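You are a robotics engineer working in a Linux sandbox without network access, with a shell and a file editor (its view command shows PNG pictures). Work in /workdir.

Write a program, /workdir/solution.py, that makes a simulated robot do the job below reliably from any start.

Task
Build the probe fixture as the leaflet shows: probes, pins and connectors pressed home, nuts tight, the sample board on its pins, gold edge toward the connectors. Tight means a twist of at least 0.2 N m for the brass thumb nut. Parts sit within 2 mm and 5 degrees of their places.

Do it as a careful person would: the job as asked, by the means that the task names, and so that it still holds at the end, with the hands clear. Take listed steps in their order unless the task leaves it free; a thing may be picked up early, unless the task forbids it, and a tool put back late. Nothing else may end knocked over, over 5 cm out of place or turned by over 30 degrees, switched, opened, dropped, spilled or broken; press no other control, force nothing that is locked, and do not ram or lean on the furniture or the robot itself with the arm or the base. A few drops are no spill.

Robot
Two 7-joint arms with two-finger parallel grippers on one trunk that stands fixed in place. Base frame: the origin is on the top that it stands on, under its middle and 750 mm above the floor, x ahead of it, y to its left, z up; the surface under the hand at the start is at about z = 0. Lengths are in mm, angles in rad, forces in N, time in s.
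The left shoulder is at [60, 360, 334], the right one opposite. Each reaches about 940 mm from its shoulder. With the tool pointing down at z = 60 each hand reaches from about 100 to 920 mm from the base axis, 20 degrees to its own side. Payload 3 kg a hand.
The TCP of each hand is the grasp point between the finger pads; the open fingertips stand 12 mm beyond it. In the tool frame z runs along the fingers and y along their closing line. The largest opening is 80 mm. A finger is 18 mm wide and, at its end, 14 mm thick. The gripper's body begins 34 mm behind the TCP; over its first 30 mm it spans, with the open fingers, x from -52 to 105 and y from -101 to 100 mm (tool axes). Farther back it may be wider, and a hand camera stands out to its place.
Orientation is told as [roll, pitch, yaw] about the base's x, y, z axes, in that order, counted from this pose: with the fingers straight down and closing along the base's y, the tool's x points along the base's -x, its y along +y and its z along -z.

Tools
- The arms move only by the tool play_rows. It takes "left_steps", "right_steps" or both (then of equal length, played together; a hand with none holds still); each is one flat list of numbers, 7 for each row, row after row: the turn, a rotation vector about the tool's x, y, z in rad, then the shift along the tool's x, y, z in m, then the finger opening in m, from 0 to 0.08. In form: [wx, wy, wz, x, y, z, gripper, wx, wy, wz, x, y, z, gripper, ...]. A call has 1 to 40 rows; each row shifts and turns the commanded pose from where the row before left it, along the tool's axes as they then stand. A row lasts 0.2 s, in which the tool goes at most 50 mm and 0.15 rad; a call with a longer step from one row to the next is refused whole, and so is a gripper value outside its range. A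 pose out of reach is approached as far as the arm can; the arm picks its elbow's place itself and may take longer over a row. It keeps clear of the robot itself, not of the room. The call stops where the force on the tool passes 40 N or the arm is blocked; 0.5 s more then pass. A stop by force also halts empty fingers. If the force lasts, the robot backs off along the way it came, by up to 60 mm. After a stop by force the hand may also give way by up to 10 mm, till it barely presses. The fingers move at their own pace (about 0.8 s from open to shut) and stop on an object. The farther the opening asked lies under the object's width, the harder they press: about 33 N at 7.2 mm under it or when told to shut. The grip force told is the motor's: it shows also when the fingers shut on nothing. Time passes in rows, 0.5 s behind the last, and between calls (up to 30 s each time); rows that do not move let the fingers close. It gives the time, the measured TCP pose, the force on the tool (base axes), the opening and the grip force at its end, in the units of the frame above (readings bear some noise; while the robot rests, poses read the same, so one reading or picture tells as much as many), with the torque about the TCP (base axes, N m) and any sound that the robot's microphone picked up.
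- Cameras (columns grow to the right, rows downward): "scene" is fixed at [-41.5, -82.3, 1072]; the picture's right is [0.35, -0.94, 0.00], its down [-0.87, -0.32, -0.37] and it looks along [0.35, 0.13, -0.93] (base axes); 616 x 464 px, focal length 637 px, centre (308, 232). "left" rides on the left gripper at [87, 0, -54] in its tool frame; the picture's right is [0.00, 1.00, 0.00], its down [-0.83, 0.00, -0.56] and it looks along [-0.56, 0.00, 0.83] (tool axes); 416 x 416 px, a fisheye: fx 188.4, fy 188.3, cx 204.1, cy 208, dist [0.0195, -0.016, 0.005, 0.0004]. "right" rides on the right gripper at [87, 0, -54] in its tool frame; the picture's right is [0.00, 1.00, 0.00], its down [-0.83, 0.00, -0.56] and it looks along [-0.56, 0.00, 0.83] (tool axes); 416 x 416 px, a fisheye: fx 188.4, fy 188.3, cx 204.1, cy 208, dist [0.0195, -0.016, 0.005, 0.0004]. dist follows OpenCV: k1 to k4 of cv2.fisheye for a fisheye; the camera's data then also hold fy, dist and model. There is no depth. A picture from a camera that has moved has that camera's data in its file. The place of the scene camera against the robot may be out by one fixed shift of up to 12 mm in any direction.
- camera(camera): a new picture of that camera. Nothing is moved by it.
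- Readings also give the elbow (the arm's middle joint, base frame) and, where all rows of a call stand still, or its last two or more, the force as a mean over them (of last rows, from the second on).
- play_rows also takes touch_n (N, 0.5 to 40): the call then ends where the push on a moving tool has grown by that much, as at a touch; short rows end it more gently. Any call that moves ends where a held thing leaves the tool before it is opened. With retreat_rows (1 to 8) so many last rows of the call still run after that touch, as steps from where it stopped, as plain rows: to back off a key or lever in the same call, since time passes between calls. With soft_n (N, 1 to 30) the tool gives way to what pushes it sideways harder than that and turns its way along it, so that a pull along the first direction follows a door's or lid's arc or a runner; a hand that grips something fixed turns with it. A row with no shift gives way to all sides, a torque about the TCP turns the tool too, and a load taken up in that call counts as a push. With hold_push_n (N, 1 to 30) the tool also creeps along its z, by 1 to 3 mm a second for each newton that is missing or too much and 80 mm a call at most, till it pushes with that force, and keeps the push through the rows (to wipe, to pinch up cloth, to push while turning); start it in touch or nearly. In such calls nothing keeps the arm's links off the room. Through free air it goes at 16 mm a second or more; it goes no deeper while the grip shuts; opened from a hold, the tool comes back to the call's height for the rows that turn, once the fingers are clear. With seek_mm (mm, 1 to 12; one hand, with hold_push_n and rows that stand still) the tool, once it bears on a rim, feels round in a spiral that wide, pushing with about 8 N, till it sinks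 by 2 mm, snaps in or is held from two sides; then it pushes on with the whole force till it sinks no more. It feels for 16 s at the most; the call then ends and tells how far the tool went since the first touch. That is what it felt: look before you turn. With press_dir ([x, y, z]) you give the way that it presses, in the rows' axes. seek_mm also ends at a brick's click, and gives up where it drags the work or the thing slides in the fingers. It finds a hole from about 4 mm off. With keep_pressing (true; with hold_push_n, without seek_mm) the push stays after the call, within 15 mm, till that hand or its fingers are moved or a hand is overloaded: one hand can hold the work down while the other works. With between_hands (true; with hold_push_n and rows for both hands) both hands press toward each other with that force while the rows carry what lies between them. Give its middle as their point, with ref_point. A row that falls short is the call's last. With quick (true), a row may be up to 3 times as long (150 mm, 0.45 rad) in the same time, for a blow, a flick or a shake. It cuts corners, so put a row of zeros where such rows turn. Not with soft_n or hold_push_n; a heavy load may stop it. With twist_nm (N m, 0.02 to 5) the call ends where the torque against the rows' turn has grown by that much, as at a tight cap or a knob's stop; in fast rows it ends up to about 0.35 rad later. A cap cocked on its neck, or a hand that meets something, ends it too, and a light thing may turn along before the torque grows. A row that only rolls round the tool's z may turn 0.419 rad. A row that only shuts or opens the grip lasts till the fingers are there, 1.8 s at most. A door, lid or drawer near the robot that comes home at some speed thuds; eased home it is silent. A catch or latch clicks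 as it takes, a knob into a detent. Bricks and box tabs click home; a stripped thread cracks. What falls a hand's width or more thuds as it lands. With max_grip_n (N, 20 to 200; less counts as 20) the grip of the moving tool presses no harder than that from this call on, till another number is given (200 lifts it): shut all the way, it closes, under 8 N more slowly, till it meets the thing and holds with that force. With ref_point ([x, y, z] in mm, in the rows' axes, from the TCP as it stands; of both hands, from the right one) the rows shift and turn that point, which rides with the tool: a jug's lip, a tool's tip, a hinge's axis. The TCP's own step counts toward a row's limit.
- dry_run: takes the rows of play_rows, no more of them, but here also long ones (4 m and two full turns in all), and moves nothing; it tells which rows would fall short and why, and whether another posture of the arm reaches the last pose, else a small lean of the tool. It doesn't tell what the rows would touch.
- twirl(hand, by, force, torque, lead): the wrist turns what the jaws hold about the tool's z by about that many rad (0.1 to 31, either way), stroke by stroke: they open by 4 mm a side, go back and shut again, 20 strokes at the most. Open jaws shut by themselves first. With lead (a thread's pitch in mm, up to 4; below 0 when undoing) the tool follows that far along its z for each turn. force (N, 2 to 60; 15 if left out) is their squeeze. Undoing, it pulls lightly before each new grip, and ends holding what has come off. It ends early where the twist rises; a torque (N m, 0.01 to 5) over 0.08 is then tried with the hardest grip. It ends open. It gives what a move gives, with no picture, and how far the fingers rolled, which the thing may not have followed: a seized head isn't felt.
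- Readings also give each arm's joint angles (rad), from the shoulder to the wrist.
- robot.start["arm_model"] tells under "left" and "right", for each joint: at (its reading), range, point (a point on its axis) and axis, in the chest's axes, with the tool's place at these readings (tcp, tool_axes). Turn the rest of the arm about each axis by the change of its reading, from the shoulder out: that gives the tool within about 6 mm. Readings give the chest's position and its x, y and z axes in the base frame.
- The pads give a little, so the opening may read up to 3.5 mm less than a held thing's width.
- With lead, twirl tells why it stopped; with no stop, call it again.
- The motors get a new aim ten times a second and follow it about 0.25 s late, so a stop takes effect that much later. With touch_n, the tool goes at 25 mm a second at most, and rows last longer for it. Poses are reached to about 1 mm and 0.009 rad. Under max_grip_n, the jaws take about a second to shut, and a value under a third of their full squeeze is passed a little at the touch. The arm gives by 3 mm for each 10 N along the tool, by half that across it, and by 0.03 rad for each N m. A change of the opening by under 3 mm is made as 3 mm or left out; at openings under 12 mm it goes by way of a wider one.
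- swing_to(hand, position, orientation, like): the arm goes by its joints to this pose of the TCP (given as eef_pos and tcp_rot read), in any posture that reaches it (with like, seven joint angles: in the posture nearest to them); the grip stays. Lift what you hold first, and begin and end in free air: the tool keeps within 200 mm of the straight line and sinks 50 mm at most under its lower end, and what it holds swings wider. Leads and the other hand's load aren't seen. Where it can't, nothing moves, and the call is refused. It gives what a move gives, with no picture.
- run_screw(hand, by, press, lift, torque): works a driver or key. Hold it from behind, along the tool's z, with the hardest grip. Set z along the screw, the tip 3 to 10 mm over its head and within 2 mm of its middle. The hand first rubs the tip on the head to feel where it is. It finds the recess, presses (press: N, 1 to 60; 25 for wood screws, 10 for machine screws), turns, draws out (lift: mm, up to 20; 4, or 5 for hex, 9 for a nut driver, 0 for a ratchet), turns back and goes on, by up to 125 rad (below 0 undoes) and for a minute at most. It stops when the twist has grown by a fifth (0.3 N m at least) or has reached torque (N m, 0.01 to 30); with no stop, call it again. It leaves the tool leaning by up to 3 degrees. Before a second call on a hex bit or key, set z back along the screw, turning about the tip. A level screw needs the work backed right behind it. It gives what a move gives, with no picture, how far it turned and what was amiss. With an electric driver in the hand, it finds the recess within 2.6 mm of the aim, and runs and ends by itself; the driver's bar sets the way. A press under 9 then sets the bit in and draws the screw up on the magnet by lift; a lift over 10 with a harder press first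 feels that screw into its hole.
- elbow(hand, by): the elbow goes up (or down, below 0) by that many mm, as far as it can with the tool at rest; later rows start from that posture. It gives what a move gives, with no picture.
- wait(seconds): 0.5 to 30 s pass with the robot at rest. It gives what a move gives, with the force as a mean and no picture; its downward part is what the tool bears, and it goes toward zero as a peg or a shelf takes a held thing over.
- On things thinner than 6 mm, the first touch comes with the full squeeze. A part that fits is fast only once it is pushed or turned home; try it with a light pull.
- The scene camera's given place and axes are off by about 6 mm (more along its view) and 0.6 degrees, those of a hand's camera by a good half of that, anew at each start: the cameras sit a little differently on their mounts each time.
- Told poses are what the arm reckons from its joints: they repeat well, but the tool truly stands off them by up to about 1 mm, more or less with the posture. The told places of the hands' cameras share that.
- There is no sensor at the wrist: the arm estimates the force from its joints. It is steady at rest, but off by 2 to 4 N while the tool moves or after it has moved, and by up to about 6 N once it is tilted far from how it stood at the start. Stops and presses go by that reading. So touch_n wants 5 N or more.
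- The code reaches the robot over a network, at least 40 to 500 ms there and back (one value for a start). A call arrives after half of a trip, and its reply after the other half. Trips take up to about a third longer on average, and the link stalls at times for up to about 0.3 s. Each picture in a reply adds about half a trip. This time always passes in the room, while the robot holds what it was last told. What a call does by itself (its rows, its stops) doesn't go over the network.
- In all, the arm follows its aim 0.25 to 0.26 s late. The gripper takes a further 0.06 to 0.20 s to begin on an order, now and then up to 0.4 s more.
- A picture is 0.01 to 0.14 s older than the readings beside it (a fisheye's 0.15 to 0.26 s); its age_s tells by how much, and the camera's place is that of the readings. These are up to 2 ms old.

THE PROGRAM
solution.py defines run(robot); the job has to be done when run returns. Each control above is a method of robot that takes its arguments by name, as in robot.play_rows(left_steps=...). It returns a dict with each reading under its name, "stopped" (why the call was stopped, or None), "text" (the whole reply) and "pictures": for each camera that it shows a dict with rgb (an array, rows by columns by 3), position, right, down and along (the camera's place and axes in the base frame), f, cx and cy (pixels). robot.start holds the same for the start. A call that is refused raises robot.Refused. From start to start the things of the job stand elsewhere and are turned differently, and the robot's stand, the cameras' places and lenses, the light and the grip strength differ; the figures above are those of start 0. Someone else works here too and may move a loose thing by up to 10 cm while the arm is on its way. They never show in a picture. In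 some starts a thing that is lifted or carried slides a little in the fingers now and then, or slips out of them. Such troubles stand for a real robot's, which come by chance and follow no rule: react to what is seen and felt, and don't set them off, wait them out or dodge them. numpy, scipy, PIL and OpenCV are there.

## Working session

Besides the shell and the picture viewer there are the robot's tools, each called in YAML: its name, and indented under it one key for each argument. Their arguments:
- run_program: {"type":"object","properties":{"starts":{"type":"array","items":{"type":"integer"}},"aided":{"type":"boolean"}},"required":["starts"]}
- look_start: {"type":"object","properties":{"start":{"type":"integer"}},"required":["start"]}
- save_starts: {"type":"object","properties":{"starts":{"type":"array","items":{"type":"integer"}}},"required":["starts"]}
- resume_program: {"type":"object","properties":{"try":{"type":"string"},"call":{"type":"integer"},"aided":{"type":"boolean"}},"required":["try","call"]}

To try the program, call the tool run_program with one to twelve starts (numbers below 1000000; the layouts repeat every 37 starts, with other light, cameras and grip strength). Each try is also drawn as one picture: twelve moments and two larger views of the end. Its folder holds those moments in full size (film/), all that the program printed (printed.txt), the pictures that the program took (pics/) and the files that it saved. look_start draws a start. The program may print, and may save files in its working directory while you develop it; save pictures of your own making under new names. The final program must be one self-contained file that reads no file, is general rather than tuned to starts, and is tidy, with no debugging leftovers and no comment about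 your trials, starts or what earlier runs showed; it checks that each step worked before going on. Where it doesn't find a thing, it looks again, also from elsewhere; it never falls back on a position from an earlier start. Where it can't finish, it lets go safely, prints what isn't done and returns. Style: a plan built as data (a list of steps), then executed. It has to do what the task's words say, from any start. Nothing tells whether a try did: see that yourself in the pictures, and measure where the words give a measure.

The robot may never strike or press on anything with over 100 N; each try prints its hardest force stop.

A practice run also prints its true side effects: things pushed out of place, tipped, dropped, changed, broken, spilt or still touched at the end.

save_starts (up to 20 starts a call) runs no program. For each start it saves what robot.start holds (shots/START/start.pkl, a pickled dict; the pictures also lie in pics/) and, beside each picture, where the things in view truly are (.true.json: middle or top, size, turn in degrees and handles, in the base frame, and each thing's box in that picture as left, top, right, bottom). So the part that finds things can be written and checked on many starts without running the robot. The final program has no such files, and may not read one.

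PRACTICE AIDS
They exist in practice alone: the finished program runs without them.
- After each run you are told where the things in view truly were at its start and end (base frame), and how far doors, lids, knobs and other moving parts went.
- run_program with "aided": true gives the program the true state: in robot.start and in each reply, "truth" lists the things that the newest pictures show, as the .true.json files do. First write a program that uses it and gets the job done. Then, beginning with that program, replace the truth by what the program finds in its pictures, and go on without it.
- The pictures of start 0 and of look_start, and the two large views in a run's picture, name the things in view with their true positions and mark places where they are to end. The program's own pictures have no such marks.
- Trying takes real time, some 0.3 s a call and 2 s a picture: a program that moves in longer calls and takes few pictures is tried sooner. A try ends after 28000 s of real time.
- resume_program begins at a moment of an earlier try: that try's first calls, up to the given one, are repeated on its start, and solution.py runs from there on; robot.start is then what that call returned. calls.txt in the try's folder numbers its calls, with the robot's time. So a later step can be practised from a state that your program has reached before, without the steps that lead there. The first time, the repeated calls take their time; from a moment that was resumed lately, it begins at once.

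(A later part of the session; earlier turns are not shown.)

```bash
cd /workdir/w; cat src/85_job.py src/90_plan.py
```

```text
# ---------------------------------------------------------------- the skills

THREAD_PITCH, STROKE = 1.5, 3.2
PECKS = 0, 0.9, -0.9, 1.8, -1.8


class Job(Bench):
    """What the robot does with the parts. Each skill checks its result and raises Mishap if it is amiss."""

    def creep(self, arm, target, step=10):
        """Goes on to the target till something is touched twice. Tells how far it stays short, and what was heard."""
        heard = ""
        for _ in range(2):
            touched, text = arm.go(target, step=step, touch_n=6)
            heard += text
            if not touched or length(arm.pose.p - target.p) < 2:
                break
        return length(arm.pose.p - target.p) * touched, heard

    def grasp(self, arm, thing, grip, play, giver=None):
        """Checks the thing's place from close by, goes in and shuts the fingers on it."""
        tool = thing.pose @ grip.pose
        back = -55 * tool.R[:, 2]
        arm.opening = grip.width + play
        self.travel(arm, tool + back, [tool], alone=not giver)
        view, others = arm.look(), self.known(but=thing)
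        if giver:
            others = [Thing(hand(round(giver.gap), round(giver.gap)), giver.pose)]
        doubt = [0.01, 0.01, 0.01, 1.5, 1.5, 1.5] if giver else [0.01, 0.01, 0.1, 3, 3, 0.5]
        thing.pose = fit(thing.shape, thing.pose, [view], doubt, others)
        if not giver and match(thing, [view], others) < 0.45 * min(thing.score, 0.5):
            thing.score = 0
            raise Mishap(f"the {thing.kind.name} isn't where it was")
        target = thing.pose @ grip.pose
        arm.go(target + back * 0.6)
        short, _ = self.creep(arm, target)
        if short < 4:
            arm.shut()
        if short >= 4 or not (2 if grip.cost is None else grip.width - 3.5) < arm.gap < grip.width + 2.5:
            arm.shunned.append(tool)
            arm.open(grip.width + play)
            arm.go(arm.aim + back, step=15)
            thing.score *= bool(giver)
            raise Mishap(f"the fingers didn't get hold of the {thing.kind.name}")
        off = target.inverse()(arm.pose.p) * [1, 0, 1]
        arm.held, arm.grip = thing, grip._replace(pose=grip.pose @ Pose(p=off), width=min(grip.width, round(arm.gap) + 2))

    def check_hold(self, arm, view):
        """Fits the held part to a new view, since it may have slid or turned between the pads."""
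        thing, tool, tried = arm.held, arm.pose, []
        views, fingers = [view.bare], [Thing(hand(arm.grip.width + 1, arm.grip.width + 1), tool)]
        for slide, swing in product((0, 3, 6, 9, -3, -6), [0] if thing.kind.round else (0, 0.12, -0.12, 0.25, -0.25)):
            moved = bool(slide or swing)
            doubt = [0, 0, 0, 0.2, 0.3] if thing.kind.round else [2e-4 * thing.shape.radius, 0.03, 0.01, 1, 0.4]
            pose = thing.pose.turned(swing * tool.R[:, 1], tool.p) + -slide * Z
            for _ in range(1 + (thing.kind.name in LARGE)):
                pose = fit(thing.shape, pose, views, [*doubt, 0.3 + moved], fingers, tool.R, tool.p)
            tried.append((match(replace(thing, pose=pose), views, fingers) - 0.05 * moved, pose))
        score, pose = max(tried, key=lambda trial: trial[0])
        if score > 0.15:
            thing.pose, arm.grip = pose, arm.grip._replace(pose=pose.inverse() @ tool)

    def release(self, arm):
        arm.open(max(arm.gap + 7, 18))
        arm.go(arm.aim + 50 * Z, step=20)

    def hand_over(self, way):
        giver, taker, thing = way.pick.arm, way.place.arm, way.thing
        self.travel(giver, way.tool)
        self.check_hold(giver, giver.look())
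        thing.pose = thing.pose @ way.twin
        giver.grip = giver.grip._replace(pose=way.twin.inverse() @ giver.grip.pose)
        self.grasp(taker, thing, way.place.grip, 10, giver)
        giver.open(giver.gap + 7)
        giver.go(giver.aim + -70 * giver.aim.R[:, 2], step=15)
        return taker

    def set_down(self, arm):
        """Lays the held part on a free spot of the table."""
        thing, grip, options = arm.held, arm.grip, []
        taken = np.vstack([self.bulky, *[other.pose(other.shape.cloud[::4]) for other in self.known(but=thing)]])
        spots = np.array(list(product(spread(130, 440, 25), spread(-420, 520, 25))))
        room = np.array([length(taken[:, :2] - spot).min() for spot in spots]) - thing.shape.radius
        merit = np.minimum(room, 70) - 0.04 * length(spots - arm.pose.p[:2]) - 0.1 * np.abs(spots[:, 1])
        level = thing.pose.turned(-tilt_of(-arm.pose.R[:, 2]), thing.middle)
        level = min((level, thing.pose), key=lambda pose: thing.shape.middle @ pose.R[2] + pose.p[2] - thing.shape.lowest(pose))
        for i in best_apart(merit - merit.min(), spots, 60, 6):
            poses = [Pose(spin.R @ level.R, [*spots[i], 0] - spin.R @ level.R @ thing.shape.middle) for spin in spins(12)]
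            poses = [pose + -min(pose(thing.shape.cloud)[:, 2].min(), hand(20, 20).lowest(pose @ grip.pose) - 1) * Z for pose in poses]
            for hold in holds([arm], grip, poses, self.surroundings(poses[0].p, thing), (7,)):
                options.append((hold.cost - 0.2 * merit[i], hold.pose @ grip.pose))
        for _, tool in sorted(options, key=lambda option: option[0]):
            if self.try_travel(arm, tool + 50 * Z, [tool]):
                self.creep(arm, tool + -2 * Z, step=3)
                self.release(arm)
                thing.score = 0
                return
        raise Unfinished(f"there is no free spot for the {thing.kind.name}")

    def choose(self, things, seat):
        """The cheapest way to bring one of the things to the seat. Easy ways are sought first."""
        at_seat = self.surroundings(seat.p + 20 * Z)
        for bound in (3, 6, 11, 20, 2 * TOO_HARD):
            way = Way(bound, None, None)
            for thing in things:
                other = best_way(self.arms, thing, seat, self.surroundings(thing.middle, thing), at_seat, way.cost)
                way = other if other.thing else way
            if way.thing:
                return way
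        raise Unfinished(f"the fingers find no room around the {things[0].kind.name}")

    def fetch(self, step):
        """Takes a part of the step's kind in a grip that suits its seat. Tells which arm has it, if one has."""
        seat = self.base.pose @ step.seat
        if all(thing.seat for thing in self.known(step.part)):
            self.hunt(KINDS[step.part], (self.known("tray") + [self.base])[0].middle)
        loose = [thing for thing in self.known(step.part) if not thing.seat]
        in_the_way = [thing for thing in loose if (abs(self.base.pose.inverse()(thing.middle)) < BASE.halves[0] * [1, 1, 9]).all()]
        way = self.choose(in_the_way or loose, seat)
        arm, way.thing.pose = way.pick.arm, way.pick.pose
        self.grasp(arm, way.thing, way.pick.grip, way.pick.play)
        arm.go(arm.aim + 30 * Z, step=10)
        if not way.place:
            self.set_down(arm)
            raise Mishap(f"the {step.part} was laid where it can be gripped better")
        return self.hand_over(way) if way.tool else arm

    def lower(self, arm, step, home, seek):
        """Feels the held part down till the tool is at home. Tells whether it went there."""
        def touch(shift):
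            top = home + shift + (step.entry + 3) * Z
            arm.play([arm.aim + max(0, top.p[2] - arm.aim.p[2]) * Z, top, top], step=8)
            heard = arm.go(home + shift + (step.rest - 1.5) * Z, step=step.pace, touch_n=6)[1]
            return arm.pose.p[2] - home.p[2], heard

        slack, heights = np.clip((step.entry - step.rest) / 3, 1.8, 5), {}
        across = unit(np.cross(home.R[:, 1], Z))
        for peck in PECKS if step.snaps else [0]:
            heights[peck], heard = touch(peck * across)
            if not step.snaps or heights[peck] < max(step.entry + 0.8, *heights.values()) - 1.1:
                break
        else:
            _, heard = touch(min(heights, key=lambda peck: heights[peck] + 0.3 * abs(peck)) * across)
        if step.snaps:
            heard += arm.press(step.push)
            return "snap" in heard or "snap" in arm.press(step.push, seek_mm=seek)
        if heights[0] > step.rest + slack / 2:
            arm.press(step.push, seek_mm=seek)
        if arm.pose.p[2] - home.p[2] > step.rest + slack or length((arm.pose.p - home.p)[:2]) > seek + 2:
            return False
        return not step.rest or self.catch_thread(arm)

    def catch_thread(self, arm):
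        """Gives the held nut its first turn. Tells whether it then withstands a light pull."""
        self.stroke(arm, self.free_turn(arm, arm.held.pose, arm.grip))
        return arm.go(arm.aim + 5 * Z, step=1, touch_n=6)[0]

    def insert(self, arm, step):
        """Brings the held part over its seat and puts it on. Tells whether it went home."""
        thing, seat = arm.held, self.base.pose @ step.seat
        twins = [seat @ twin for twin in thing.kind.twins]
        if step.rest:
            twins = sorted(twins, key=lambda pose: -self.free_turn(arm, pose, arm.grip))[:6]
        options = holds([arm], arm.grip, twins, self.surroundings(seat.p + 20 * Z), (7,))
        if not options:
            return False
        seat = self.base.pose.inverse() @ options[0].pose

        def over(height):
            return self.base.pose @ (seat + height * Z) @ arm.grip.pose

        def hidden(tool):
            """The share of the base that the part hides from the camera."""
            inward = arm.grip.pose @ tool.inverse()
            return np.isfinite(thing.shape.entries(arm.grip.pose(MOUNT.p), (inward @ self.base.pose)(BASE.core))).any(1).mean()

        def align():
            view = arm.look()
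            self.check_hold(arm, view)
            if hidden(arm.pose) < 0.6:
                self.check_base(view)

        high = CARRY - over(0).p[2]
        lookouts = [(over(high) + aside * self.base.pose.R[:, 1], abs(aside) / 50) for aside in (0, 90, -90, 130, -130)]
        lookout, _ = min(lookouts, key=lambda option: option[1] + arm.strain(option[0]) + 10 * hidden(option[0]))
        self.travel(arm, lookout, [over(high), over(0)])
        align()
        if length(over(high).p - arm.aim.p) > 15:
            arm.go(over(high))
        for seek in (3, 4, 6):
            arm.go(over(step.entry + 9), step=30)
            align()
            if self.lower(arm, step, over(0), seek):
                thing.seat = seat + step.rest * Z
                return True
            arm.go(arm.aim + (over(step.entry + 5).p - arm.aim.p)[2] * Z, step=8)
        return False

    def check_seat(self, arm, thing):
        """Checks in a picture, and if that leaves a doubt in two more, that the part sits where it should."""
        views = [arm.look()]
        for _ in range(3):
            self.check_base(views[-1], thing)
            seen = [replace(thing, pose=fit(thing.shape, thing.pose + rise * Z, views, [0.01, 0.01, 0.02, 0.5, 0.5, 2],
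                                            self.known(but=thing))) for rise in (0, 3.5, 7)]
            score, off = max((match(one, views, self.known(but=thing)), length(one.middle - thing.middle)) for one in seen)
            if score > 0.2 and off < 2:
                return
            views += self.look_at(thing.middle, views)
        thing.score, thing.seat = 0, None
        raise Mishap(f"the {thing.kind.name} doesn't sit on its seat")

    def mount(self, step):
        """Puts a part of the step's kind on its seat, unless one is there. Tells which it is."""
        for thing in self.known(step.part):
            if thing.seat and length((thing.seat.p - step.seat.p)[:2]) < 1:
                return thing
        arm = next((arm for arm in self.arms if arm.held), None) or self.fetch(step)
        thing = arm.held
        if not self.insert(arm, step):
            self.set_down(arm)
            raise Mishap(f"the {step.part} didn't go home")
        self.release(arm)
        self.check_seat(arm, thing)
        return thing

    def free_turn(self, arm, pose, grip):
        """How far the arm can turn a nut clockwise from this pose on, in this grip."""
        leaflets = Surroundings(pose.p, self.known("leaflet"), self.bulky)
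        for angle in np.arange(0, STROKE + 0.1, 0.2):
            tool = pose.turned(-angle * Z, pose.p) @ grip.pose
            if arm.strain(tool) + leaflets.cramp(hand(25, 35), tool) > 3:
                return max(0, angle - 0.2)
        return STROKE

    def stroke(self, arm, angle, lead=THREAD_PITCH, pace=ROLL - 0.005, **options):
        """Turns the tool clockwise about the nut, sinking with the thread. Tells whether the twist stopped it."""
        start, axis = arm.aim, (arm.aim @ arm.grip.pose.inverse()).p
        turns = np.linspace(0, angle, int(abs(angle) / pace) + 2)[1:]
        poses = [start.turned(-a * Z, axis) + -a * lead / (2 * np.pi) * Z for a in turns]
        return arm.play([*poses, poses[-1]], **options)[0]

    def screw_on(self, step):
        """Puts a nut on its stud and runs it down, stroke by stroke, till the twist shows that it is tight."""
        nut, options = self.mount(step), []
        for arm, spin, grip in product(self.arms, nut.kind.twins, nut.kind.grips[:1]):
            tool = Pose(spin.R, nut.pose.p) @ grip.pose
            angle = self.free_turn(arm, Pose(spin.R, nut.pose.p), grip)
            twist = arm.bearing(tool)[2] - angle / 2
            options.append((abs(twist) / 3 - angle + length(arm.aim.p - tool.p) / 1000, arm, grip, tool.R, angle))
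        _, arm, grip, R, angle = min(options, key=lambda option: option[0])
        if angle < 0.6:
            raise Unfinished("the hand has no room to turn the nut")

        def start():
            return Pose(R, nut.pose(grip.pose.p))

        def take_hold():
            """Opens the fingers, turns them back and shuts them anew. Tells whether the nut is between them."""
            arm.opening = 35
            back = np.linspace(arm.bearing(start())[1] - arm.bearing(arm.aim)[1], 0, 9)
            arm.play([arm.aim, *[start().turned(-a * Z, nut.pose.p) for a in back[:: 1 if back[0] > 0.4 else 8]], start()])
            arm.shut()
            return abs(arm.gap - grip.width) < 2.5

        arm.opening = 35
        self.travel(arm, start() + 30 * Z, [start()])
        self.check_base(arm.look())
        arm.grip, tight, turned = grip, False, 0
        reached = self.creep(arm, start())[0] < 3
        while reached and not tight and turned < 70 and take_hold():
            stopped = self.stroke(arm, angle, THREAD_PITCH * (nut.seat.p[2] > step.seat.p[2]), twist_nm=0.3)
            done = arm.bearing(start())[1] - arm.bearing(arm.pose)[1]
            turned += max(done, 0.5)
            nut.seat = Pose(p=np.maximum(step.seat.p, nut.seat.p - done * THREAD_PITCH / (2 * np.pi) * Z))
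            self.move_base(self.base.pose)
            if (stopped or turned > 42) and take_hold():
                tight = self.stroke(arm, 0.6, 0, pace=0.1, twist_nm=0.23)
        if tight:
            self.stroke(arm, 0.3, 0, pace=0.1)
            nut.seat = step.seat
        self.release(arm)
        self.check_seat(arm, nut)
        if not tight:
            raise Mishap("the nut doesn't get tight")

    def do(self, step):
        for _ in range(12):
            try:
                if self.things:
                    self.find_lost()
                return step.skill(self, step) if step.part else step.skill(self)
            except Mishap as mishap:
                print(f"{step.name}: {mishap}.")
        raise Unfinished("it failed again and again")

    def clear_away(self):
        """Lays down whatever is still held and takes both hands away."""
        for arm in self.arms:
            try:
                if arm.held:
                    self.set_down(arm)
                self.park(arm)
            except (Mishap, Unfinished) as trouble:
                print(f"While clearing away: {trouble}.")


# ---------------------------------------------------------------- the plan

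# seat: where the part's foot ends, in the base's frame; entry: how far above that it first meets the fixture;
# push: the force to seat it (N); snaps: whether it must be heard to go home; rest: how high it stays till it is
# turned; pace: the length of a row while it feels its way down.
Step = namedtuple("Step", "name skill part seat entry push snaps rest pace", defaults=(None, None, 0, 0, False, 0, 4))


def mount(part, x, y, level, skill=Job.mount, **how):
    return Step(f"the {part} at ({x}, {y})", skill, part, Pose(p=(x, y, level)), **how)


PLAN = [
    Step("finding the parts", Job.survey),
    *[mount(f"{colour} probe", x, y, 36, entry=10, push=18, snaps=True, pace=2)
      for colour, places in SOCKETS.items() for x, y in places],
    *[mount("pin", x, y, 36, entry=10, push=26, snaps=True, pace=2) for x, y in BUSHINGS],
    mount("grey connector", -45, -66, 37, entry=10.5, push=26, snaps=True, pace=2),
    mount("green connector", 45, -66, 37, entry=10.5, push=26, snaps=True, pace=2),
    *[mount("spacer", x, y, 35, entry=44, push=8) for x, y in STUDS],
    mount("plate", 0, 20, 64, entry=30, push=10),
    *[mount("nut", x, y, 69, Job.screw_on, entry=10, push=6, rest=7.5, pace=1) for x, y in STUDS],
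    mount("board", 0, 20, 83, entry=11, push=6, pace=2),
]


def run(robot):
    job, left = Job(robot), list(PLAN)
    try:
        while left:
            job.do(left[0])
            left.pop(0)
    except (Unfinished, robot.Refused) as reason:
        print(f"Stopped, because {reason}. Not done: {'; '.join(step.name for step in left)}.")
    job.clear_away()
    if not left:
        print("The fixture is built.")
```

```bash
cd /workdir/w; cat src/60_arm.py src/70_plan.py
```

```text
# ---------------------------------------------------------------- the arms

CARRY, ROLL = 160, 0.41

# Outer points of the hand and the wrist, and how far each must stay from the other arm's column and from the mast.
BULGES = np.array([(0, 100, -70), (0, -100, -70), (105, 0, -70), (0, 0, -207)])
BULGE_ROOM = np.array([(122, 68), (122, 68), (122, 68), (194, 98)])


class Mishap(Exception):
    """Something went otherwise than planned; the step can be tried again."""


class Arm:
    """One arm: where it is and where it is told to be, what it holds, and its camera."""

    def __init__(self, robot, side):
        self.robot, self.side, self.sign = robot, side, 1 if side == "left" else -1
        self.shoulder = np.add(robot.start["arm_model"][side]["point"][0], robot.start["chest position"])
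        self.rest = Pose(tool_axes(0), self.shoulder + [200, 380 * self.sign, 6])
        self.columns = np.array([self.shoulder[:2] * [1, -1] - [14, 0], [self.shoulder[0] - 100, 0]])
        self.read(robot.start)
        self.aim, self.opening = self.pose, 80
        self.mount, self.white = MOUNT, None
        self.held, self.grip = None, None
        self.shunned = []

    def read(self, reply):
        roll, pitch, yaw = reply[f"{self.side}_tcp_rot"]
        self.pose = Pose(tool_axes(yaw, pitch, roll), reply[f"{self.side}_eef_pos"])
        self.gap, self.joints = reply[f"{self.side}_opening"], reply[f"{self.side}_joint angles"]

    @property
    def resting(self):
        return length(self.aim.p - self.rest.p) < 10

    def bearing(self, pose):
        """The tool's tilt, its yaw without the tilt, and how far that yaw is from the middle of the wrist's range."""
        tilt = tilt_of(-pose.R[:, 2])
        x, y, _ = pose.p - self.shoulder
        middle = np.arctan2(y, x) - self.sign * np.pi / 4
        twist = wrap(Pose(turn(-tilt) @ pose.R).yaw + np.pi - middle)
        return tilt, middle + twist, twist

    def strain(self, pose):
        """How hard it is to come down to a pose: near zero at ease, large at a limit of the joints."""
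        tilt, _, twist = self.bearing(pose)
        down = pose.R[:, 2]
        wrists = pose.p + np.linspace(0, max(0, CARRY - pose.p[2]), 4)[:, None] * Z - 207 * down - self.shoulder
        spans = np.hypot(wrists @ down, length(np.cross(wrists, down)) - 88)
        room = length(pose(BULGES)[:, None, :2] - self.columns) - BULGE_ROOM
        excess = [(215 - spans.min()) / 14, (spans.max() - 675) / 12, (abs(twist) - 2.1) / 0.2, (20 - room.min()) / 6]
        failed = sum(np.exp(-(length(pose.p - other.p) / 35) ** 2 - (angle_between(pose, other) / 0.45) ** 2)
                     for other in self.shunned)
        return np.exp(np.minimum(excess, 9)).sum() + 10 * failed + 0.1 * abs(twist)

    def route(self, target, height):
        """Poses that lead up, across and over the target, around the shoulder and within the wrist's range."""
        ends = []
        for pose in (self.aim, target):
            tilt, yaw, _ = self.bearing(pose)
            ends.append([*pose.p[:2] - self.shoulder[:2], max(pose.p[2], height), yaw, *tilt])
        ends = np.array(ends)
        change, nearest_end = ends[1] - ends[0], min(330, *length(ends[:, :2]))
        count = int(max(length(change[:3]) / 44, (abs(change[3]) + length(change[4:])) / 0.14)) + 2
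        poses = []
        for x, y, z, yaw, *tilt in np.linspace(*ends, count):
            flat = np.array([x, y]) * max(1, nearest_end / np.hypot(x, y))
            poses.append(Pose(turn(tilt) @ tool_axes(yaw), [*flat + self.shoulder[:2], z]))
        return [poses[0], *poses, poses[-1]]

    def rows(self, poses, step, swing):
        """Rows that lead through the poses, none longer than step and swing. A mere roll may be as long as ROLL."""
        rows = []
        for start, end in zip([self.aim, *poses], poses):
            vector, shift = turn_of(start.R.T @ end.R), start.R.T @ (end.p - start.p)
            rolls = length(shift) < 0.9 and length(vector[:2]) < 0.05
            count = int(max(length(shift) / step, length(vector) / max(swing, ROLL * rolls))) + 1
            rows += [[*vector / count, *turn(-vector * i / count) @ shift / count / 1000, self.opening / 1000]
                     for i in range(count)]
        return np.array(rows)

    def steps(self, rows):
        return {f"{self.side}_steps": rows.ravel().tolist()}

    def reaches(self, poses):
        rows = self.rows(poses[:-1][::1 + len(poses) // 12] + poses[-1:], 200, 1.5)
        return "fall short" not in self.robot.dry_run(**self.steps(rows))["text"]

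    def play(self, poses, step=46, **options):
        """Leads the tool through the poses. Tells whether one of the options stopped it, and what was heard."""
        rows, end = self.rows(poses, step, 0.145), poses[-1]
        for part in np.array_split(rows, (len(rows) + 39) // 40):
            reply = self.robot.play_rows(**self.steps(part), **options)
            self.read(reply)
            short = "out of reach" in reply["text"]
            if reply["stopped"] or short:
                break
        if reply["stopped"] or short or "hold_push_n" in options:
            self.aim = self.pose
        elif length(end.p - self.aim.p) > 20:
            self.aim = end.turned(beyond(turn_of(self.pose.R @ end.R.T), 0.012), end.p) + beyond(self.pose.p - end.p, 0.8)
        else:
            self.aim = end
        if self.held:
            self.held.pose = self.pose @ self.grip.pose.inverse()
            if self.gap < self.grip.width / 2:
                thing, self.held = self.held, None
                thing.score = 0
                raise Mishap(f"the {thing.kind.name} slipped out of the fingers")
        if short or (reply["stopped"] and not options):
            self.shunned.append(end)
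            raise Mishap(f"the {self.side} arm {'fell short' if short else 'was stopped on its way'}")
        return bool(reply["stopped"]), reply["text"]

    def unwind(self, height):
        """Rises, and brings the elbow back over the line from the shoulder to the hand."""
        self.play([self.aim + max(0, height - self.aim.p[2]) * Z])
        _, yaw, twist = self.bearing(self.aim)
        like = np.array(self.joints) * [0, 1, 0, 1, 1, 1, 0]
        like[[0, 6]] = self.sign * np.array([twist - yaw, twist]) - np.pi / 4
        angles = Rotation.from_matrix(self.aim.R @ tool_axes(0)).as_euler("xyz")
        try:
            self.read(self.robot.swing_to(hand=self.side, position=self.aim.p.tolist(), orientation=angles.tolist(), like=like.tolist()))
        except self.robot.Refused as refusal:
            print(f"The {self.side} arm keeps its posture: {refusal}")

    def go(self, target, **options):
        return self.play([target, target], **options)

    def open(self, opening):
        self.opening, self.held = min(80, opening), None
        self.play([self.aim])

    def shut(self):
        self.opening = 0
        self.play([self.aim])

    def press(self, force, **options):
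        """Pushes straight down with this force. Tells what was heard."""
        return self.play([self.aim] * 8, hold_push_n=force, press_dir=(-self.aim.R[2]).tolist(), **options)[1]

    def shoot(self):
        return self.robot.camera(camera=self.side)["pictures"][self.side], self.pose, round(self.gap)

    def view(self, picture, pose, gap):
        view = View(picture, pose @ self.mount, self.white)
        view.cover(hand(gap, gap), pose, grow=0.5)
        return view

    def look(self):
        return self.view(*self.shoot())


# ---------------------------------------------------------------- choosing grips

TOO_HARD = 25
FIXED = "base", "tray"

# One way to have a part in hand: the part's pose, and by how much the fingers open around it.
Hold = namedtuple("Hold", "cost arm grip pose play")


class Surroundings:
    """What stands near a place, as points, to tell how cramped the hand would be there."""

    def __init__(self, place, things, bulky):
        groups = [(thing.pose(thing.shape.cloud), 1.3 if thing.kind.name in FIXED else 2.0 if thing.seat else 3.0, thing)
                  for thing in things if length(thing.middle - place) < thing.shape.radius + 300] + [(bulky, 8.0, None)]
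        groups = [(points[(length((points - place)[:, :2]) < 260) & (points[:, 2] > place[2] - 70)], *rest)
                  for points, *rest in groups]
        self.points = np.vstack([points for points, _, _ in groups])
        self.owners = np.repeat(np.arange(len(groups)), [len(points) for points, _, _ in groups])
        self.margins, self.things = np.array([group[1] for group in groups]), [group[2] for group in groups]

    def costs(self, shape, tool):
        """For each neighbour, a cost that grows as the hand comes near it."""
        points = tool.inverse()(self.points)
        depth, across = points[:, 2], length(points[:, :2])
        near = (depth < 25) & (across < np.where(depth < -20, 135, 75))
        gaps = np.full(len(self.things), 100.0)
        np.minimum.at(gaps, self.owners[near], shape.gap(points[near]))
        costs = 4 * np.exp(-gaps / self.margins)
        costs[-1] = min(costs[-1], 10)
        return costs

    def cramp(self, shape, tool):
        return self.costs(shape, tool).sum() + np.exp(min(9, -shape.lowest(tool) / 0.7))


def tilt_cost(tool):
    return 3 * max(0, 1 + tool.R[2, 2]) ** 0.5 + (TOO_HARD if tool.R[2, 2] > -0.6 else 0)


def holds(arms, grip, poses, surroundings, plays):
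    """For each arm that can, the cheapest way to have a part in this grip at one of the poses."""
    best = {}
    for pose in poses:
        tool = pose @ grip.pose
        if tilt_cost(tool) > TOO_HARD:
            continue
        costs = {arm: arm.strain(tool) + tilt_cost(tool) + 0.3 * arm.resting for arm in arms}
        for rank, play in enumerate(plays):
            hopeful = [arm for arm in arms if costs[arm] + rank < (best[arm].cost if arm in best else TOO_HARD)]
            cramp = hopeful and surroundings.cramp(hand(grip.width, grip.width + play), tool)
            for arm in hopeful:
                if costs[arm] + rank + cramp < (best[arm].cost if arm in best else TOO_HARD):
                    best[arm] = Hold(costs[arm] + rank + cramp, arm, grip, pose, play)
    return list(best.values())


def snatch(arms, thing, surroundings):
    """The cheapest hold of any sort, straight or askew, by which a cramped part can at least be taken out."""
    cloud, (long, *_, high) = thing.pose(thing.shape.cloud), thing.shape.halves[0]
    line = long * X if long > high else high * Z

    def hold(values):
        along, across, back, yaw, pitch, roll = values
        R = turn(yaw * Z) @ tool_axes(0, pitch, roll)
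        tool = Pose(R, thing.pose(thing.shape.middle + np.sin(along) * line) + R @ [7 * np.sin(across), 0, -2 - 5.5 * np.sin(back)])
        x, y, z = tool.inverse()(cloud).T
        between = y[(abs(x) < 11) & (z < 14)]
        tool, width = tool + R[:, 1] * (between.min() + between.max()) / 2, round(np.ptp(between)) + 1
        closing = abs(R[:, 1] @ thing.pose.R)
        skew = np.arccos(min(1, max(length(closing[:2]), closing[2]) if thing.kind.round else closing.max()))
        cost = (20 * skew ** 2 + np.sin(along) ** 2 + np.sin(across) ** 2 + np.sin(back) + width / 12 + tilt_cost(tool)
                + surroundings.cramp(hand(width - 4, width + 3), tool) + TOO_HARD * (width > 70))
        grip = Grip(thing.pose.inverse() @ tool, width, None)
        return min((Hold(cost + arm.strain(tool), arm, grip, thing.pose, 4) for arm in arms), key=lambda one: one.cost), values

    random = np.random.default_rng(0)
    tried = [hold(random.normal(size=6) * [2, 2, 2, 9, 0.35, 0.15]) for _ in range(600)]
    for size in (0.4, 0.25, 0.15, 0.1, 0.05):
        tried = sorted(tried, key=lambda trial: trial[0].cost)[:12]
        tried += [hold(values + size * random.normal(size=6) * [2, 2, 2, 1, 0.6, 0.4]) for _, values in tried * 15]
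    return min((one for one, _ in tried), key=lambda one: one.cost)


def meeting(giver, given, taker, taken, twins):
    """Where two arms can hold one part in these grips: the cost, the giver's pose, and the part's twin for the taker."""
    best = TOO_HARD, None, None
    giving, taking = hand(given.width, given.width + 7), hand(taken.width, taken.width + 10)
    for twin in twins:
        other = given.pose.inverse() @ twin @ taken.pose
        if giving.gap(other(taking.cloud[:400])).min() < 0.5 or giving.gap(other(taking.cloud[400:])).min() < 3:
            continue
        toward = unit(Z - other.R[:, 2]) * -giver.sign
        side = unit(np.cross(toward, X if abs(toward[0]) < 0.9 else Y))
        for swing, roll in product((0, 0.5, -0.5), np.arange(12) * np.pi / 6):
            R = turn(swing * Z) @ turn(roll * Y) @ np.array([side, toward, np.cross(side, toward)])
            tool = Pose(R, (350, 0, 260))
            cost = sum(arm.strain(pose) + 2 * (1 + pose.R[2, 2]) ** 2 for arm, pose in ((giver, tool), (taker, tool @ other)))
            best = min(best, (cost + abs(swing), tool, twin), key=lambda choice: choice[0])
    return best


# How a part gets to its seat: straight, through the other hand (with place and tool), or by way of a free spot.
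Way = namedtuple("Way", "cost thing pick place tool twin", defaults=(None, None, None))


def best_way(arms, thing, seat, at_thing, at_seat, bound):
    """The cheapest way to bring a thing to the seat, if one costs less than the bound."""
    kind, best, picks, places = thing.kind, Way(bound, None, None), [], []
    here, there = ([pose @ twin for twin in kind.twins] for pose in (thing.pose, seat))
    for grip in kind.grips:
        if grip.cost + 1 > best.cost:
            break
        taken, put = holds(arms, grip, here, at_thing, (13, 7)), holds(arms, grip, there, at_seat, (7,))
        picks, places = picks + taken, places + put
        for pick, place in product(taken, put):
            if pick.arm is place.arm and grip.cost + pick.cost + place.cost < best.cost:
                best = Way(grip.cost + pick.cost + place.cost, thing, pick, place)
    pairs = [(4 + pick.cost + pick.grip.cost + place.cost + place.grip.cost, pick, place)
             for pick, place in product(picks, places) if pick.arm is not place.arm and kind.shape.radius < 50]
    for cost, pick, place in sorted(pairs, key=lambda pair: pair[0])[:1500]:
        if cost + 1 > best.cost:
            break
        extra, tool, twin = meeting(pick.arm, pick.grip, place.arm, place.grip, kind.twins[::3] if kind.round else kind.twins)
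        if tool and cost + extra < best.cost:
            best = Way(cost + extra, thing, pick, place, tool, twin)
    for pick in picks:
        if 15 + pick.cost + pick.grip.cost < best.cost:
            best = Way(15 + pick.cost + pick.grip.cost, thing, pick)
    if best.cost > 20 and kind.shape.radius < 50:
        pick = snatch(arms, thing, at_thing)
        best = min(best, Way(17 + pick.cost, thing, pick), key=lambda way: way.cost)
    return best
```

```bash
cd /workdir/w; cat src/80_bench.py src/50_match.py
```

```text
# ---------------------------------------------------------------- keeping track of the table

TABLE = 70, 540, -540, 660
LARGE = "base", "leaflet", "plate", "board", "tray"


class Unfinished(Exception):
    """The job can't be finished."""


def assembly(parts):
    """The base with these parts seated on it, as one kind of thing. Where the plate is on, that is its main body."""
    parts = sorted(parts, key=lambda part: part.kind.name != "plate")
    solids = [solid._replace(middle=part.seat(solid.middle)) for part in parts for solid in part.shape.solids]
    first = sum(part.kind.name == "plate" for part in parts)
    return replace(KINDS["base"], shape=Shape(*solids[:first], *BASE.solids, *solids[first:], step=4), shown=1 - len(parts) / 60)


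class Bench:
    """The arms and what is known of the things before them. A thing with a score of zero is lost."""

    def __init__(self, robot):
        self.arms = [Arm(robot, "right"), Arm(robot, "left")]
        self.things, self.bulky = [], np.zeros((0, 3))

    def known(self, name=None, but=None):
        adrift = not any(t.score > 0 and t.kind.name == "base" for t in self.things)
        return [t for t in self.things if t.score > 0 and not (t.seat and adrift) and t is not but and name in (None, t.kind.name)]

    @property
    def base(self):
        return self.known("base")[0]

    def surroundings(self, place, but=None):
        carried = [arm.held for arm in self.arms]
        return Surroundings(place, [thing for thing in self.known(but=but) if thing not in carried], self.bulky)

    def path(self, arm, target, lowest=CARRY):
        """The lowest route to the target that keeps the hand and its load off the leaflet."""
        points = hand(80, 80).cloud[::12]
        if arm.held:
            points = np.vstack([points, arm.grip.pose.inverse()(arm.held.shape.cloud[::5])])
        for height in (lowest, lowest + 60, lowest + 140):
            route = arm.route(target, height)
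            if all(leaflet.gap(pose(points)).min() > 15 for leaflet in self.known("leaflet") for pose in route):
                break
        return [*route, target, target]

    def park(self, arm, lowest=CARRY):
        if not arm.resting:
            arm.play(self.path(arm, arm.rest, lowest))

    def try_travel(self, arm, target, onward=(), alone=True):
        """Takes the arm to the target, if it reaches that and the poses that follow."""
        for other in self.arms:
            if alone and other is not arm:
                self.park(other)
        if abs(arm.joints[2]) > 0.6:
            arm.unwind(CARRY)
        path = self.path(arm, target)
        if not arm.reaches([*path, *onward]):
            arm.shunned.append([target, *onward][-1])
            return False
        arm.play(path)
        return True

    def travel(self, arm, target, onward=(), alone=True):
        if not self.try_travel(arm, target, onward, alone):
            raise Mishap(f"the {arm.side} arm doesn't reach the place in that posture")

    def look_at(self, point, earlier=()):
        """A list with a close view of a point, from a side that the earlier views leave out, if a hand gets there."""
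        near, options, lowest = self.surroundings(point + 60 * Z), [], 92 if self.known("base") else 120
        for yaw, pitch, far in product(np.arange(12) * np.pi / 6, (0, 0.35), (90, 130, 180)):
            R = tool_axes(yaw, pitch)
            pose = Pose(R, point - R @ [58 - 0.53 * far, 0, far])
            cost = far / 30 + pitch + near.cramp(hand(80, 80), pose + -20 * Z) + TOO_HARD * (pose.p[2] < lowest)
            cost += sum(5 * np.exp(-length(pose(MOUNT.p) - view.eye.p) / 50) for view in earlier)
            for arm in self.arms:
                effort = length(pose.p - arm.aim.p) / 300 + 0.5 * abs(arm.bearing(pose)[1] - arm.bearing(arm.aim)[1])
                options.append((cost + effort + arm.strain(pose) + 100 * bool(arm.held), arm, pose))
        for _, arm, pose in sorted(options, key=lambda option: option[0])[:8]:
            arm.opening = 0 if arm.held else 80
            if self.try_travel(arm, pose):
                return [arm.look()]
        return []

    def sweep(self, shift=0):
        """Views of the whole table, taken with the free hands."""
        views = []
        for arm in [arm for arm in self.arms if not arm.held]:
            shots, arm.opening = [], 80
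            for i, y in enumerate(np.arange(590, 140, -110) if arm.sign > 0 else np.arange(-510, 160, 110)):
                if self.try_travel(arm, Pose(tool_axes(0, 0.2), (315 + 90 * ((i + shift) % 2), y, CARRY))):
                    shots.append(arm.shoot())
            if arm.white is None:
                arm.mount, arm.white = calibrate([picture for picture, _, _ in shots])
            views += [arm.view(*shot) for shot in shots]
        return views

    def missing(self, kind):
        return kind.count - len(self.known(kind.name))

    def note(self, thing):
        thing.kind = KINDS[thing.kind.name]
        thing.shape = LEAFLET_STAND if thing.kind.name == "leaflet" else thing.kind.shape
        self.things.append(straighten(thing))

    def locate(self, kinds, views, area, levels):
        """Notes the missing things of these kinds that the views show: first those that are easy to tell."""
        for kind, tray in product(kinds, self.known("tray")):
            for place in kind.racks:
                thing = Thing(kind.shape, tray.pose @ Pose(p=place), kind, Stance(np.eye(3), 0, 0, place[2]))
                if self.missing(kind) and not any(overlap(thing, other) for other in self.known()):
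                    if settle(thing, nearest(views, thing.middle), self.known(), 1.0).score > 0.33:
                        self.note(thing)
        for easy, kind in product((True, False), kinds):
            stances = kind.stances[:1] if easy else kind.stances
            where = (400, 640, -400, 400) if kind.name == "leaflet" else area
            for thing in find(kind, self.missing(kind), views, where, levels, self.known(), stances, self.bears):
                if self.missing(kind) and certain(thing, views):
                    self.note(thing)
                elif self.missing(kind) and not easy:
                    self.look_closer(thing, views)

    def bears(self, thing):
        """Whether there is something for the thing to rest on."""
        cloud = thing.pose(thing.shape.cloud)
        return (cloud[:, 2].min() < 5 or thing.kind.name in LARGE or any(other.gap(cloud).min() < 4 for other in self.known())
                or any(length(self.bulky - thing.middle) < 30))

    def look_closer(self, thing, views):
        """Notes a doubtful thing as closer views show it, if they do."""
        found = [thing]
        if thing.kind.name != "leaflet":
            for _ in range(2):
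                views += self.look_at(thing.middle, views)
            area, level = around(thing.middle, 25), thing.shape.lowest(thing.pose)
            found = find(thing.kind, 1, views, area, [level], self.known(), thing.kind.stances, self.bears)
        for thing in found[:1]:
            self.note(thing)

    def hunt(self, kind, place):
        """Looks for one more thing of a kind, near a place and then ever farther from it."""
        place, views, missing = np.array([*place[:2], 20]), [], self.missing(kind)
        levels = (12, 45, 80) if kind.name in LARGE else (4, 37, 70)[:2 + any(t.seat for t in self.known("plate"))]
        for reach, ring, count in ((50, 0, 2), (170, 90, 4), (330, 220, 6), (1200, 0, 0)):
            for angle in np.arange(count) * 2 * np.pi / max(1, count):
                spot = place + ring * np.array([np.cos(angle), np.sin(angle), 0])
                views += self.look_at(np.clip(spot, (130, -480, 0), (460, 600, 50)), views)
            views += [] if count else self.sweep(1)
            area = np.clip(around(place, reach), np.repeat(TABLE[::2], 2), np.repeat(TABLE[1::2], 2))
            self.locate([kind], views, area, levels)
            if self.missing(kind) < missing:
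                return
        raise Unfinished(f"the {kind.name} wasn't found")

    def survey(self):
        for arm in self.arms:
            self.park(arm, lowest=340)
        views = self.sweep()
        self.bulky = find_bulky(views, (90, 620, -700, 800))
        self.locate([KINDS[name] for name in LARGE], views, TABLE, [17])
        if not self.known("base"):
            self.hunt(KINDS["base"], (300, 100))
        area = TABLE
        for tray in self.known("tray"):
            area = np.clip(around(tray.middle, 260), (70, 70, -700, -700), (540, 540, 700, 700))
            for x, y in ((-55, 10), (-55, 90), (55, 90), (55, 10)):
                views += self.look_at(tray.pose((x, y, 15)), views)
        self.locate([kind for kind in KINDS.values() if kind.name not in LARGE], views, area, [5])
        for kind in KINDS.values():
            while kind.grips and self.missing(kind):
                self.hunt(kind, self.known("tray")[0].pose((0, 70, 0)) if self.known("tray") else (350, -100))

    def find_lost(self):
        """Looks again for whatever is no longer where it was thought to be."""
        for thing in sorted((t for t in self.things if t.score == 0), key=lambda thing: thing.kind.name != "base"):
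            self.hunt(assembly([t for t in self.things if t.seat]) if thing.kind.name == "base" else thing.kind, thing.middle)
            self.things.remove(thing)
            self.move_base(self.base.pose)

    def move_base(self, pose):
        self.base.pose = pose
        for thing in self.things:
            if thing.seat:
                thing.pose = pose @ thing.seat

    def check_base(self, view, but=None):
        """Fits the base to a new view."""
        cover = [plate for plate in self.known("plate", but) if plate.seat]
        kind, others = assembly(cover), [t for t in self.known(but=self.base) if t not in cover]
        level = Pose(turn(self.base.pose.yaw * Z), self.base.pose.p * [1, 1, 0])
        tried = []
        for step in (0, 3, 8):
            rough = polish(kind.shape, FLAT, level.R[None], level(kind.shape.middle)[None], [view], step)[0] if step else level
            pose = fit(kind.shape, rough, [view], [0, 0, 0.02, 2, 2, 0.4], others)
            tried.append((match(Thing(kind.shape, pose, kind), [view], others), pose))
            if tried[-1][0] > SURE:
                break
        score, pose = max(tried, key=lambda trial: trial[0])
        if score < 0.23:
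            self.base.score = 0
            raise Mishap("the base isn't where it was")
        self.move_base(pose)


def weighted(views, middles):
    """Each view with the numbers of the places that it is among the nearest to, and its weight for them."""
    ranges = np.array([length(middles - view.eye.p) for view in views])
    for view, row in zip(views, ranges):
        near = np.flatnonzero(row < 400)
        row[near] *= np.where(view.sees(middles[near]), 1, 3)
    for view, weight in zip(views, (ranges.min(0) / ranges) ** 2):
        near = np.flatnonzero(weight > 0.4)
        for start in range(0, len(near), 2000):
            yield view, near[start:start + 2000], weight[near[start:start + 2000]]


def colour_share(shape, R, middles, views, width, count=20):
    """For many poses at once: how much of the shape's colours the views show there."""
    shares = 1.0
    for name in dict.fromkeys(shape.tints):
        spots = shape.spots[shape.tints == name] - np.float32(shape.middle)
        spots = spots[np.linspace(0, len(spots) - 1, min(len(spots), count)).astype(int)]
        sums = np.zeros((2, len(R)))
        for view, at, weight in weighted(views, middles):
            pixels = view.project(spots @ np.float32(R[at]).transpose(0, 2, 1) + middles[at, None])
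            seen = pick_up(view.clear, pixels)
            sums[:, at] += weight * np.array([pick_up(view.colour(name, width), pixels) * seen, 0.8 * seen + 0.2]).sum(2)
        shares = shares * (sums[0] / sums[1] + (0 if name == shape.solids[0].colour else 0.7))
    return shares


def edge_share(shape, R, middles, views, width, count):
    """For many poses at once: how well about so many points of the shape's edges match the views."""
    sums = np.zeros((2, len(R)))
    for view, at, weight in weighted(views, middles):
        axes = np.float32(R[at]).transpose(0, 2, 1)
        origin = np.float32(middles[at] - R[at] @ shape.middle)[:, None]
        eyes = ((np.float32(view.eye.p) - origin) @ np.float32(R[at]))[:, 0]
        points, directions, facing = shape.outline(eyes, 1 + len(shape.edges) // count)
        pixels = view.project(points @ axes + origin)
        along = unit(view.project((points + directions) @ axes + origin) - pixels)
        seen = facing * pick_up(view.clear, pixels)
        agreed = -agreement(pick_up(view.lines(width), pixels), along)
        sums[:, at] += weight * np.array([agreed * seen, 0.8 * seen + 0.2 * facing]).sum(2)
    return sums[0] / (sums[1] + 1e-6) + 0.1


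def match(thing, views, others=()):
    """How well a placed thing explains the views, from zero to one. A missing edge or colour weighs heavily."""
    shape, pose = thing.shape, thing.pose
    edges, colours, most = np.zeros((2, shape.groups[-1] + 1)), {}, 0
    for view in views:
        weight = (100 / length(view.eye.p - thing.middle)) ** 2
        _, pixels, normals, groups = trace(view, shape, pose, others)
        offsets, clearness = edge_offsets(view, pixels, normals, 1.0)
        np.add.at(edges[0], groups, weight * clearness * np.exp(-0.7 * offsets ** 2))
        np.add.at(edges[1], groups, weight)
        most = max(most, len(groups) / len(shape.edges))
        tints, fronts = shape.tints_seen(pose.inverse()(view.eye.p))
        spots, seen = pose(shape.spots), unhidden(view, pose(fronts), others)
        for name in set(tints[seen]) - {""}:
            shown = pick_up(view.colour(name), view.project(spots[seen & (tints == name)]))
            colours[name] = colours.get(name, 0) + weight * np.array([shown.sum(), len(shown)])
    if not colours or not edges.any():
        return 0.0
    shares = [(np.sqrt(got * total).sum() / total.sum()) ** 2 for got, total in (edges, np.transpose(list(colours.values())))]
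    return np.prod(shares) * min(1, most / 0.15) / thing.kind.shown


def calibrate(pictures):
    """From pictures of an open hand: its camera's place in the tool frame, and the gripper's colour."""
    view = View({**pictures[0], "rgb": np.median([picture["rgb"] for picture in pictures], 0)}, MOUNT)
    shifts = np.array(list(product(np.arange(-10, 10.1, 1.0), repeat=3)))
    tried = PADS, np.tile(np.eye(3), (len(shifts), 1, 1)), PADS.middle + shifts, [view], 1.0
    rough = Pose(p=shifts[np.argmax(edge_share(*tried, 100) * colour_share(*tried))])
    pads = fit(PADS, rough, [view], [0.004] * 3 + [3] * 3, pivot=MOUNT.p)
    return pads.inverse() @ MOUNT, pick_up(blur(view.rgb, 5), view.project(np.array([22, 0, -52])))


# ---------------------------------------------------------------- finding things

SURE, LIKELY = 0.41, 0.28


def nearest(views, point, count=4):
    """The views that show a point best."""
    ranked = sorted((view for view in views if view.sees(point)), key=lambda view: length(view.eye.p - point))
    return [view for view in ranked[:count] if length(view.eye.p - point) < 2.4 * length(ranked[0].eye.p - point)]


def best_apart(scores, points, apart, count):
    """The numbers of the best scores whose points lie apart."""
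    chosen, scores = [], scores.copy()
    while len(chosen) < count and len(scores) and scores.max() > 0:
        chosen.append(scores.argmax())
        scores[length(points - points[chosen[-1]]) < apart] = 0
    return chosen


def seen_from_all(views, points, image_of):
    """The mean, over the nearest views, of what a map made from each view shows at the points."""
    sums = np.zeros((2, len(points)))
    for view, at, weight in weighted(views, points):
        pixels = view.project(points[at])
        sums[:, at] += weight * pick_up(view.clear, pixels) * np.array([pick_up(image_of(view), pixels), 1 + 0 * at])
    return sums[0] / (sums[1] + 0.05)


def promising(shape, middles, views, others):
    """The free places where the views show the shape's main colour and some edges; lone patches first."""
    reach, tint = min(12, round(np.sort(shape.halves[0])[1] / 3, 1)), shape.solids[0].colour
    merit = seen_from_all(views, middles, lambda view: view.colour(tint, reach))
    merit *= np.tanh(8 * seen_from_all(views, middles, lambda view: view.busy(2.5 * reach)))
    middles, merit = middles[merit > 0.12], merit[merit > 0.12]
    if shape.radius < 50 and len(middles):
        merit *= 1.1 - seen_from_all(views, middles, lambda view: view.colour(tint, 12))
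    middles = middles[np.argsort(-merit)]
    for other in others:
        near = np.flatnonzero(length(middles - other.middle) < other.shape.radius + 4)
        middles = np.delete(middles, near[other.gap(middles[near]) < 2], 0)
    return middles[:8000 if tint in ("grey", "steel") else 1200]


def polish(shape, stance, R, middles, views, step):
    """Improves rough poses by trying many around each of them, in ever smaller steps."""
    free = np.array([stance.lean, stance.lean, stance.period > 0, 1, 1, 1.5 * (stance.level is None)])
    trials = np.random.default_rng(0).normal(size=(int(20 * free.sum()), 6)) * free
    trials[0] = 0
    for size in step * np.array([0.8, 0.55, 0.35, 0.2]):
        tried_R = turn(trials[:, :3] * size / shape.radius) @ R[:, None]
        tried_middles = middles[:, None] + trials[:, 3:] * size
        tried = shape, tried_R.reshape(-1, 3, 3), tried_middles.reshape(-1, 3), views, round(1 + size) / 2
        best = np.arange(len(R)), (edge_share(*tried, 130) * colour_share(*tried)).reshape(len(R), -1).argmax(1)
        R, middles = tried_R[best], tried_middles[best]
    return [Pose(axes, middle - axes @ shape.middle) for axes, middle in zip(R, middles)]


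def settle(thing, views, others, shift=3.0):
    """Fits a resting thing to the views, and scores it anew."""
    lean, rise = 0.1 * thing.stance.lean, shift if thing.stance.level is None else 0.7
    thing.pose = fit(thing.shape, thing.pose, views, [lean, lean, 0.2, shift, shift, rise], others)
    thing.score = match(thing, views, others)
    return thing


def straighten(thing):
    """Lays a thing that is nearly level quite level. A round one is turned so that its y axis is level."""
    pose, axis = thing.pose, thing.pose.R[:, 2]
    if thing.kind.round and abs(axis[2]) < 0.999:
        level = unit(np.cross(Z, axis))
        pose = Pose(np.array([np.cross(level, axis), level, axis]).T, pose.p)
    tilt = min((tilt_of(way) for way in (*pose.R.T, *-pose.R.T) if way[2] > 0.5), key=length)
    thing.pose = pose.turned(-tilt, thing.middle) if length(tilt) * thing.shape.radius < 1.6 else pose
    return thing


def search(kind, stance, count, views, area, levels, others):
    """Candidates for a kind of thing in one stance, in an area (least and most x, then y), at about these levels."""
    shape = kind.shape.from_above(stance.axes)
    step = float(np.clip(shape.radius / 9, 2.5, 7))
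    lift = -((kind.shape.cloud - shape.middle) @ stance.axes.T)[:, 2].min()
    heights = lift + np.array(levels if stance.level is None else [stance.level])
    middles = np.array(list(product(spread(*area[:2], step), spread(*area[2:], step), heights)))
    yaws = spread(-stance.period / 2, stance.period / 2, 1.8 * step / shape.radius)
    middles = promising(shape, middles, views, others)
    if not len(middles):
        return []
    R, middles = np.tile(turn(yaws[:, None] * Z) @ stance.axes, (len(middles), 1, 1)), np.repeat(middles, len(yaws), 0)
    width = round(step) / 2
    if len(R) > 5000:
        rough = (colour_share(shape, R, middles, views, width, 8) if shape.radius > 50
                 else edge_share(shape, R, middles, views, width, 24))
        kept = np.argsort(-rough)[:5000]
        R, middles = R[kept], middles[kept]
    scores = colour_share(shape, R, middles, views, width) * edge_share(shape, R, middles, views, width, 100)
    keys = np.hstack([middles * [1, 1, 0.3], R[:, :, 0] * shape.radius / 2, R[:, :, 2] * shape.radius / 2])
    best = best_apart(scores, keys, 3.5 * step, 2 * count + (2 if shape.radius > 50 else 12))
    poses = polish(shape, stance, R[best], middles[best], views, step) if best else []
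    if kind.round and 0 < stance.period and abs(stance.axes[2, 2]) < 0.1:
        poses += [pose.turned(np.pi * Z, pose(shape.middle)) for pose in poses[:2 * count]]
    things = [Thing(kind.shape, pose, kind, stance) for pose in poses]
    return [settle(thing, nearest(views, thing.middle), others) for thing in things]


def overlap(one, other):
    """Whether two things claim the same space."""
    if length(one.middle - other.middle) > one.shape.radius + other.shape.radius:
        return False
    return any((b.gap(a.pose(a.shape.core)) < 0).mean() > 0.2 for a, b in ((one, other), (other, one)))


def certain(thing, views):
    """Whether a thing matches well, and was seen from near enough for its size."""
    return thing.score >= SURE and any(length(view.eye.p - thing.middle) < 170 + 1.5 * thing.shape.radius for view in views)


def find(kind, count, views, area, levels, others, stances, plausible):
    """Plausible things of a kind, best first. Later stances are tried only while fewer than count are certain."""
    candidates, best = [], []
    for stance in stances:
        sure = [thing for thing in best if certain(thing, views)]
        if len(sure) >= count:
            break
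        candidates += filter(plausible, search(kind, stance, count - len(sure), views, area, levels, [*others, *sure]))
        best = []
        for thing in sorted(candidates, key=lambda thing: -thing.score):
            if thing.score >= LIKELY and len(best) < count + 2 and not any(overlap(thing, t) for t in [*best, *others]):
                best.append(thing)
    for view in views:
        view.maps.clear()
    return sorted(best, key=lambda thing: not certain(thing, views))


def find_bulky(views, area):
    """Points on what else stands on the table: dark bins, which are tall, and cloth."""
    xs, ys = spread(*area[:2], 8), spread(*area[2:], 8)
    grid = np.array(list(product(xs, ys, [40.0])))
    dark, cloth = (seen_from_all(views, grid, lambda view: view.colour(name)) for name in ("black", "cloth"))
    taken = cv2.morphologyEx(np.uint8(dark + cloth > 0.55).reshape(len(xs), -1), cv2.MORPH_OPEN, np.ones((6, 6)))
    count, labels = cv2.connectedComponents(taken)
    patches = [labels.ravel() == label for label in range(1, count)]
    return np.vstack([np.zeros((0, 3))] + [grid[patch] + rise * Z for patch in patches
                                           for rise in ((5, 40, 75) if dark[patch].mean() > 0.2 else (5,))])
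```

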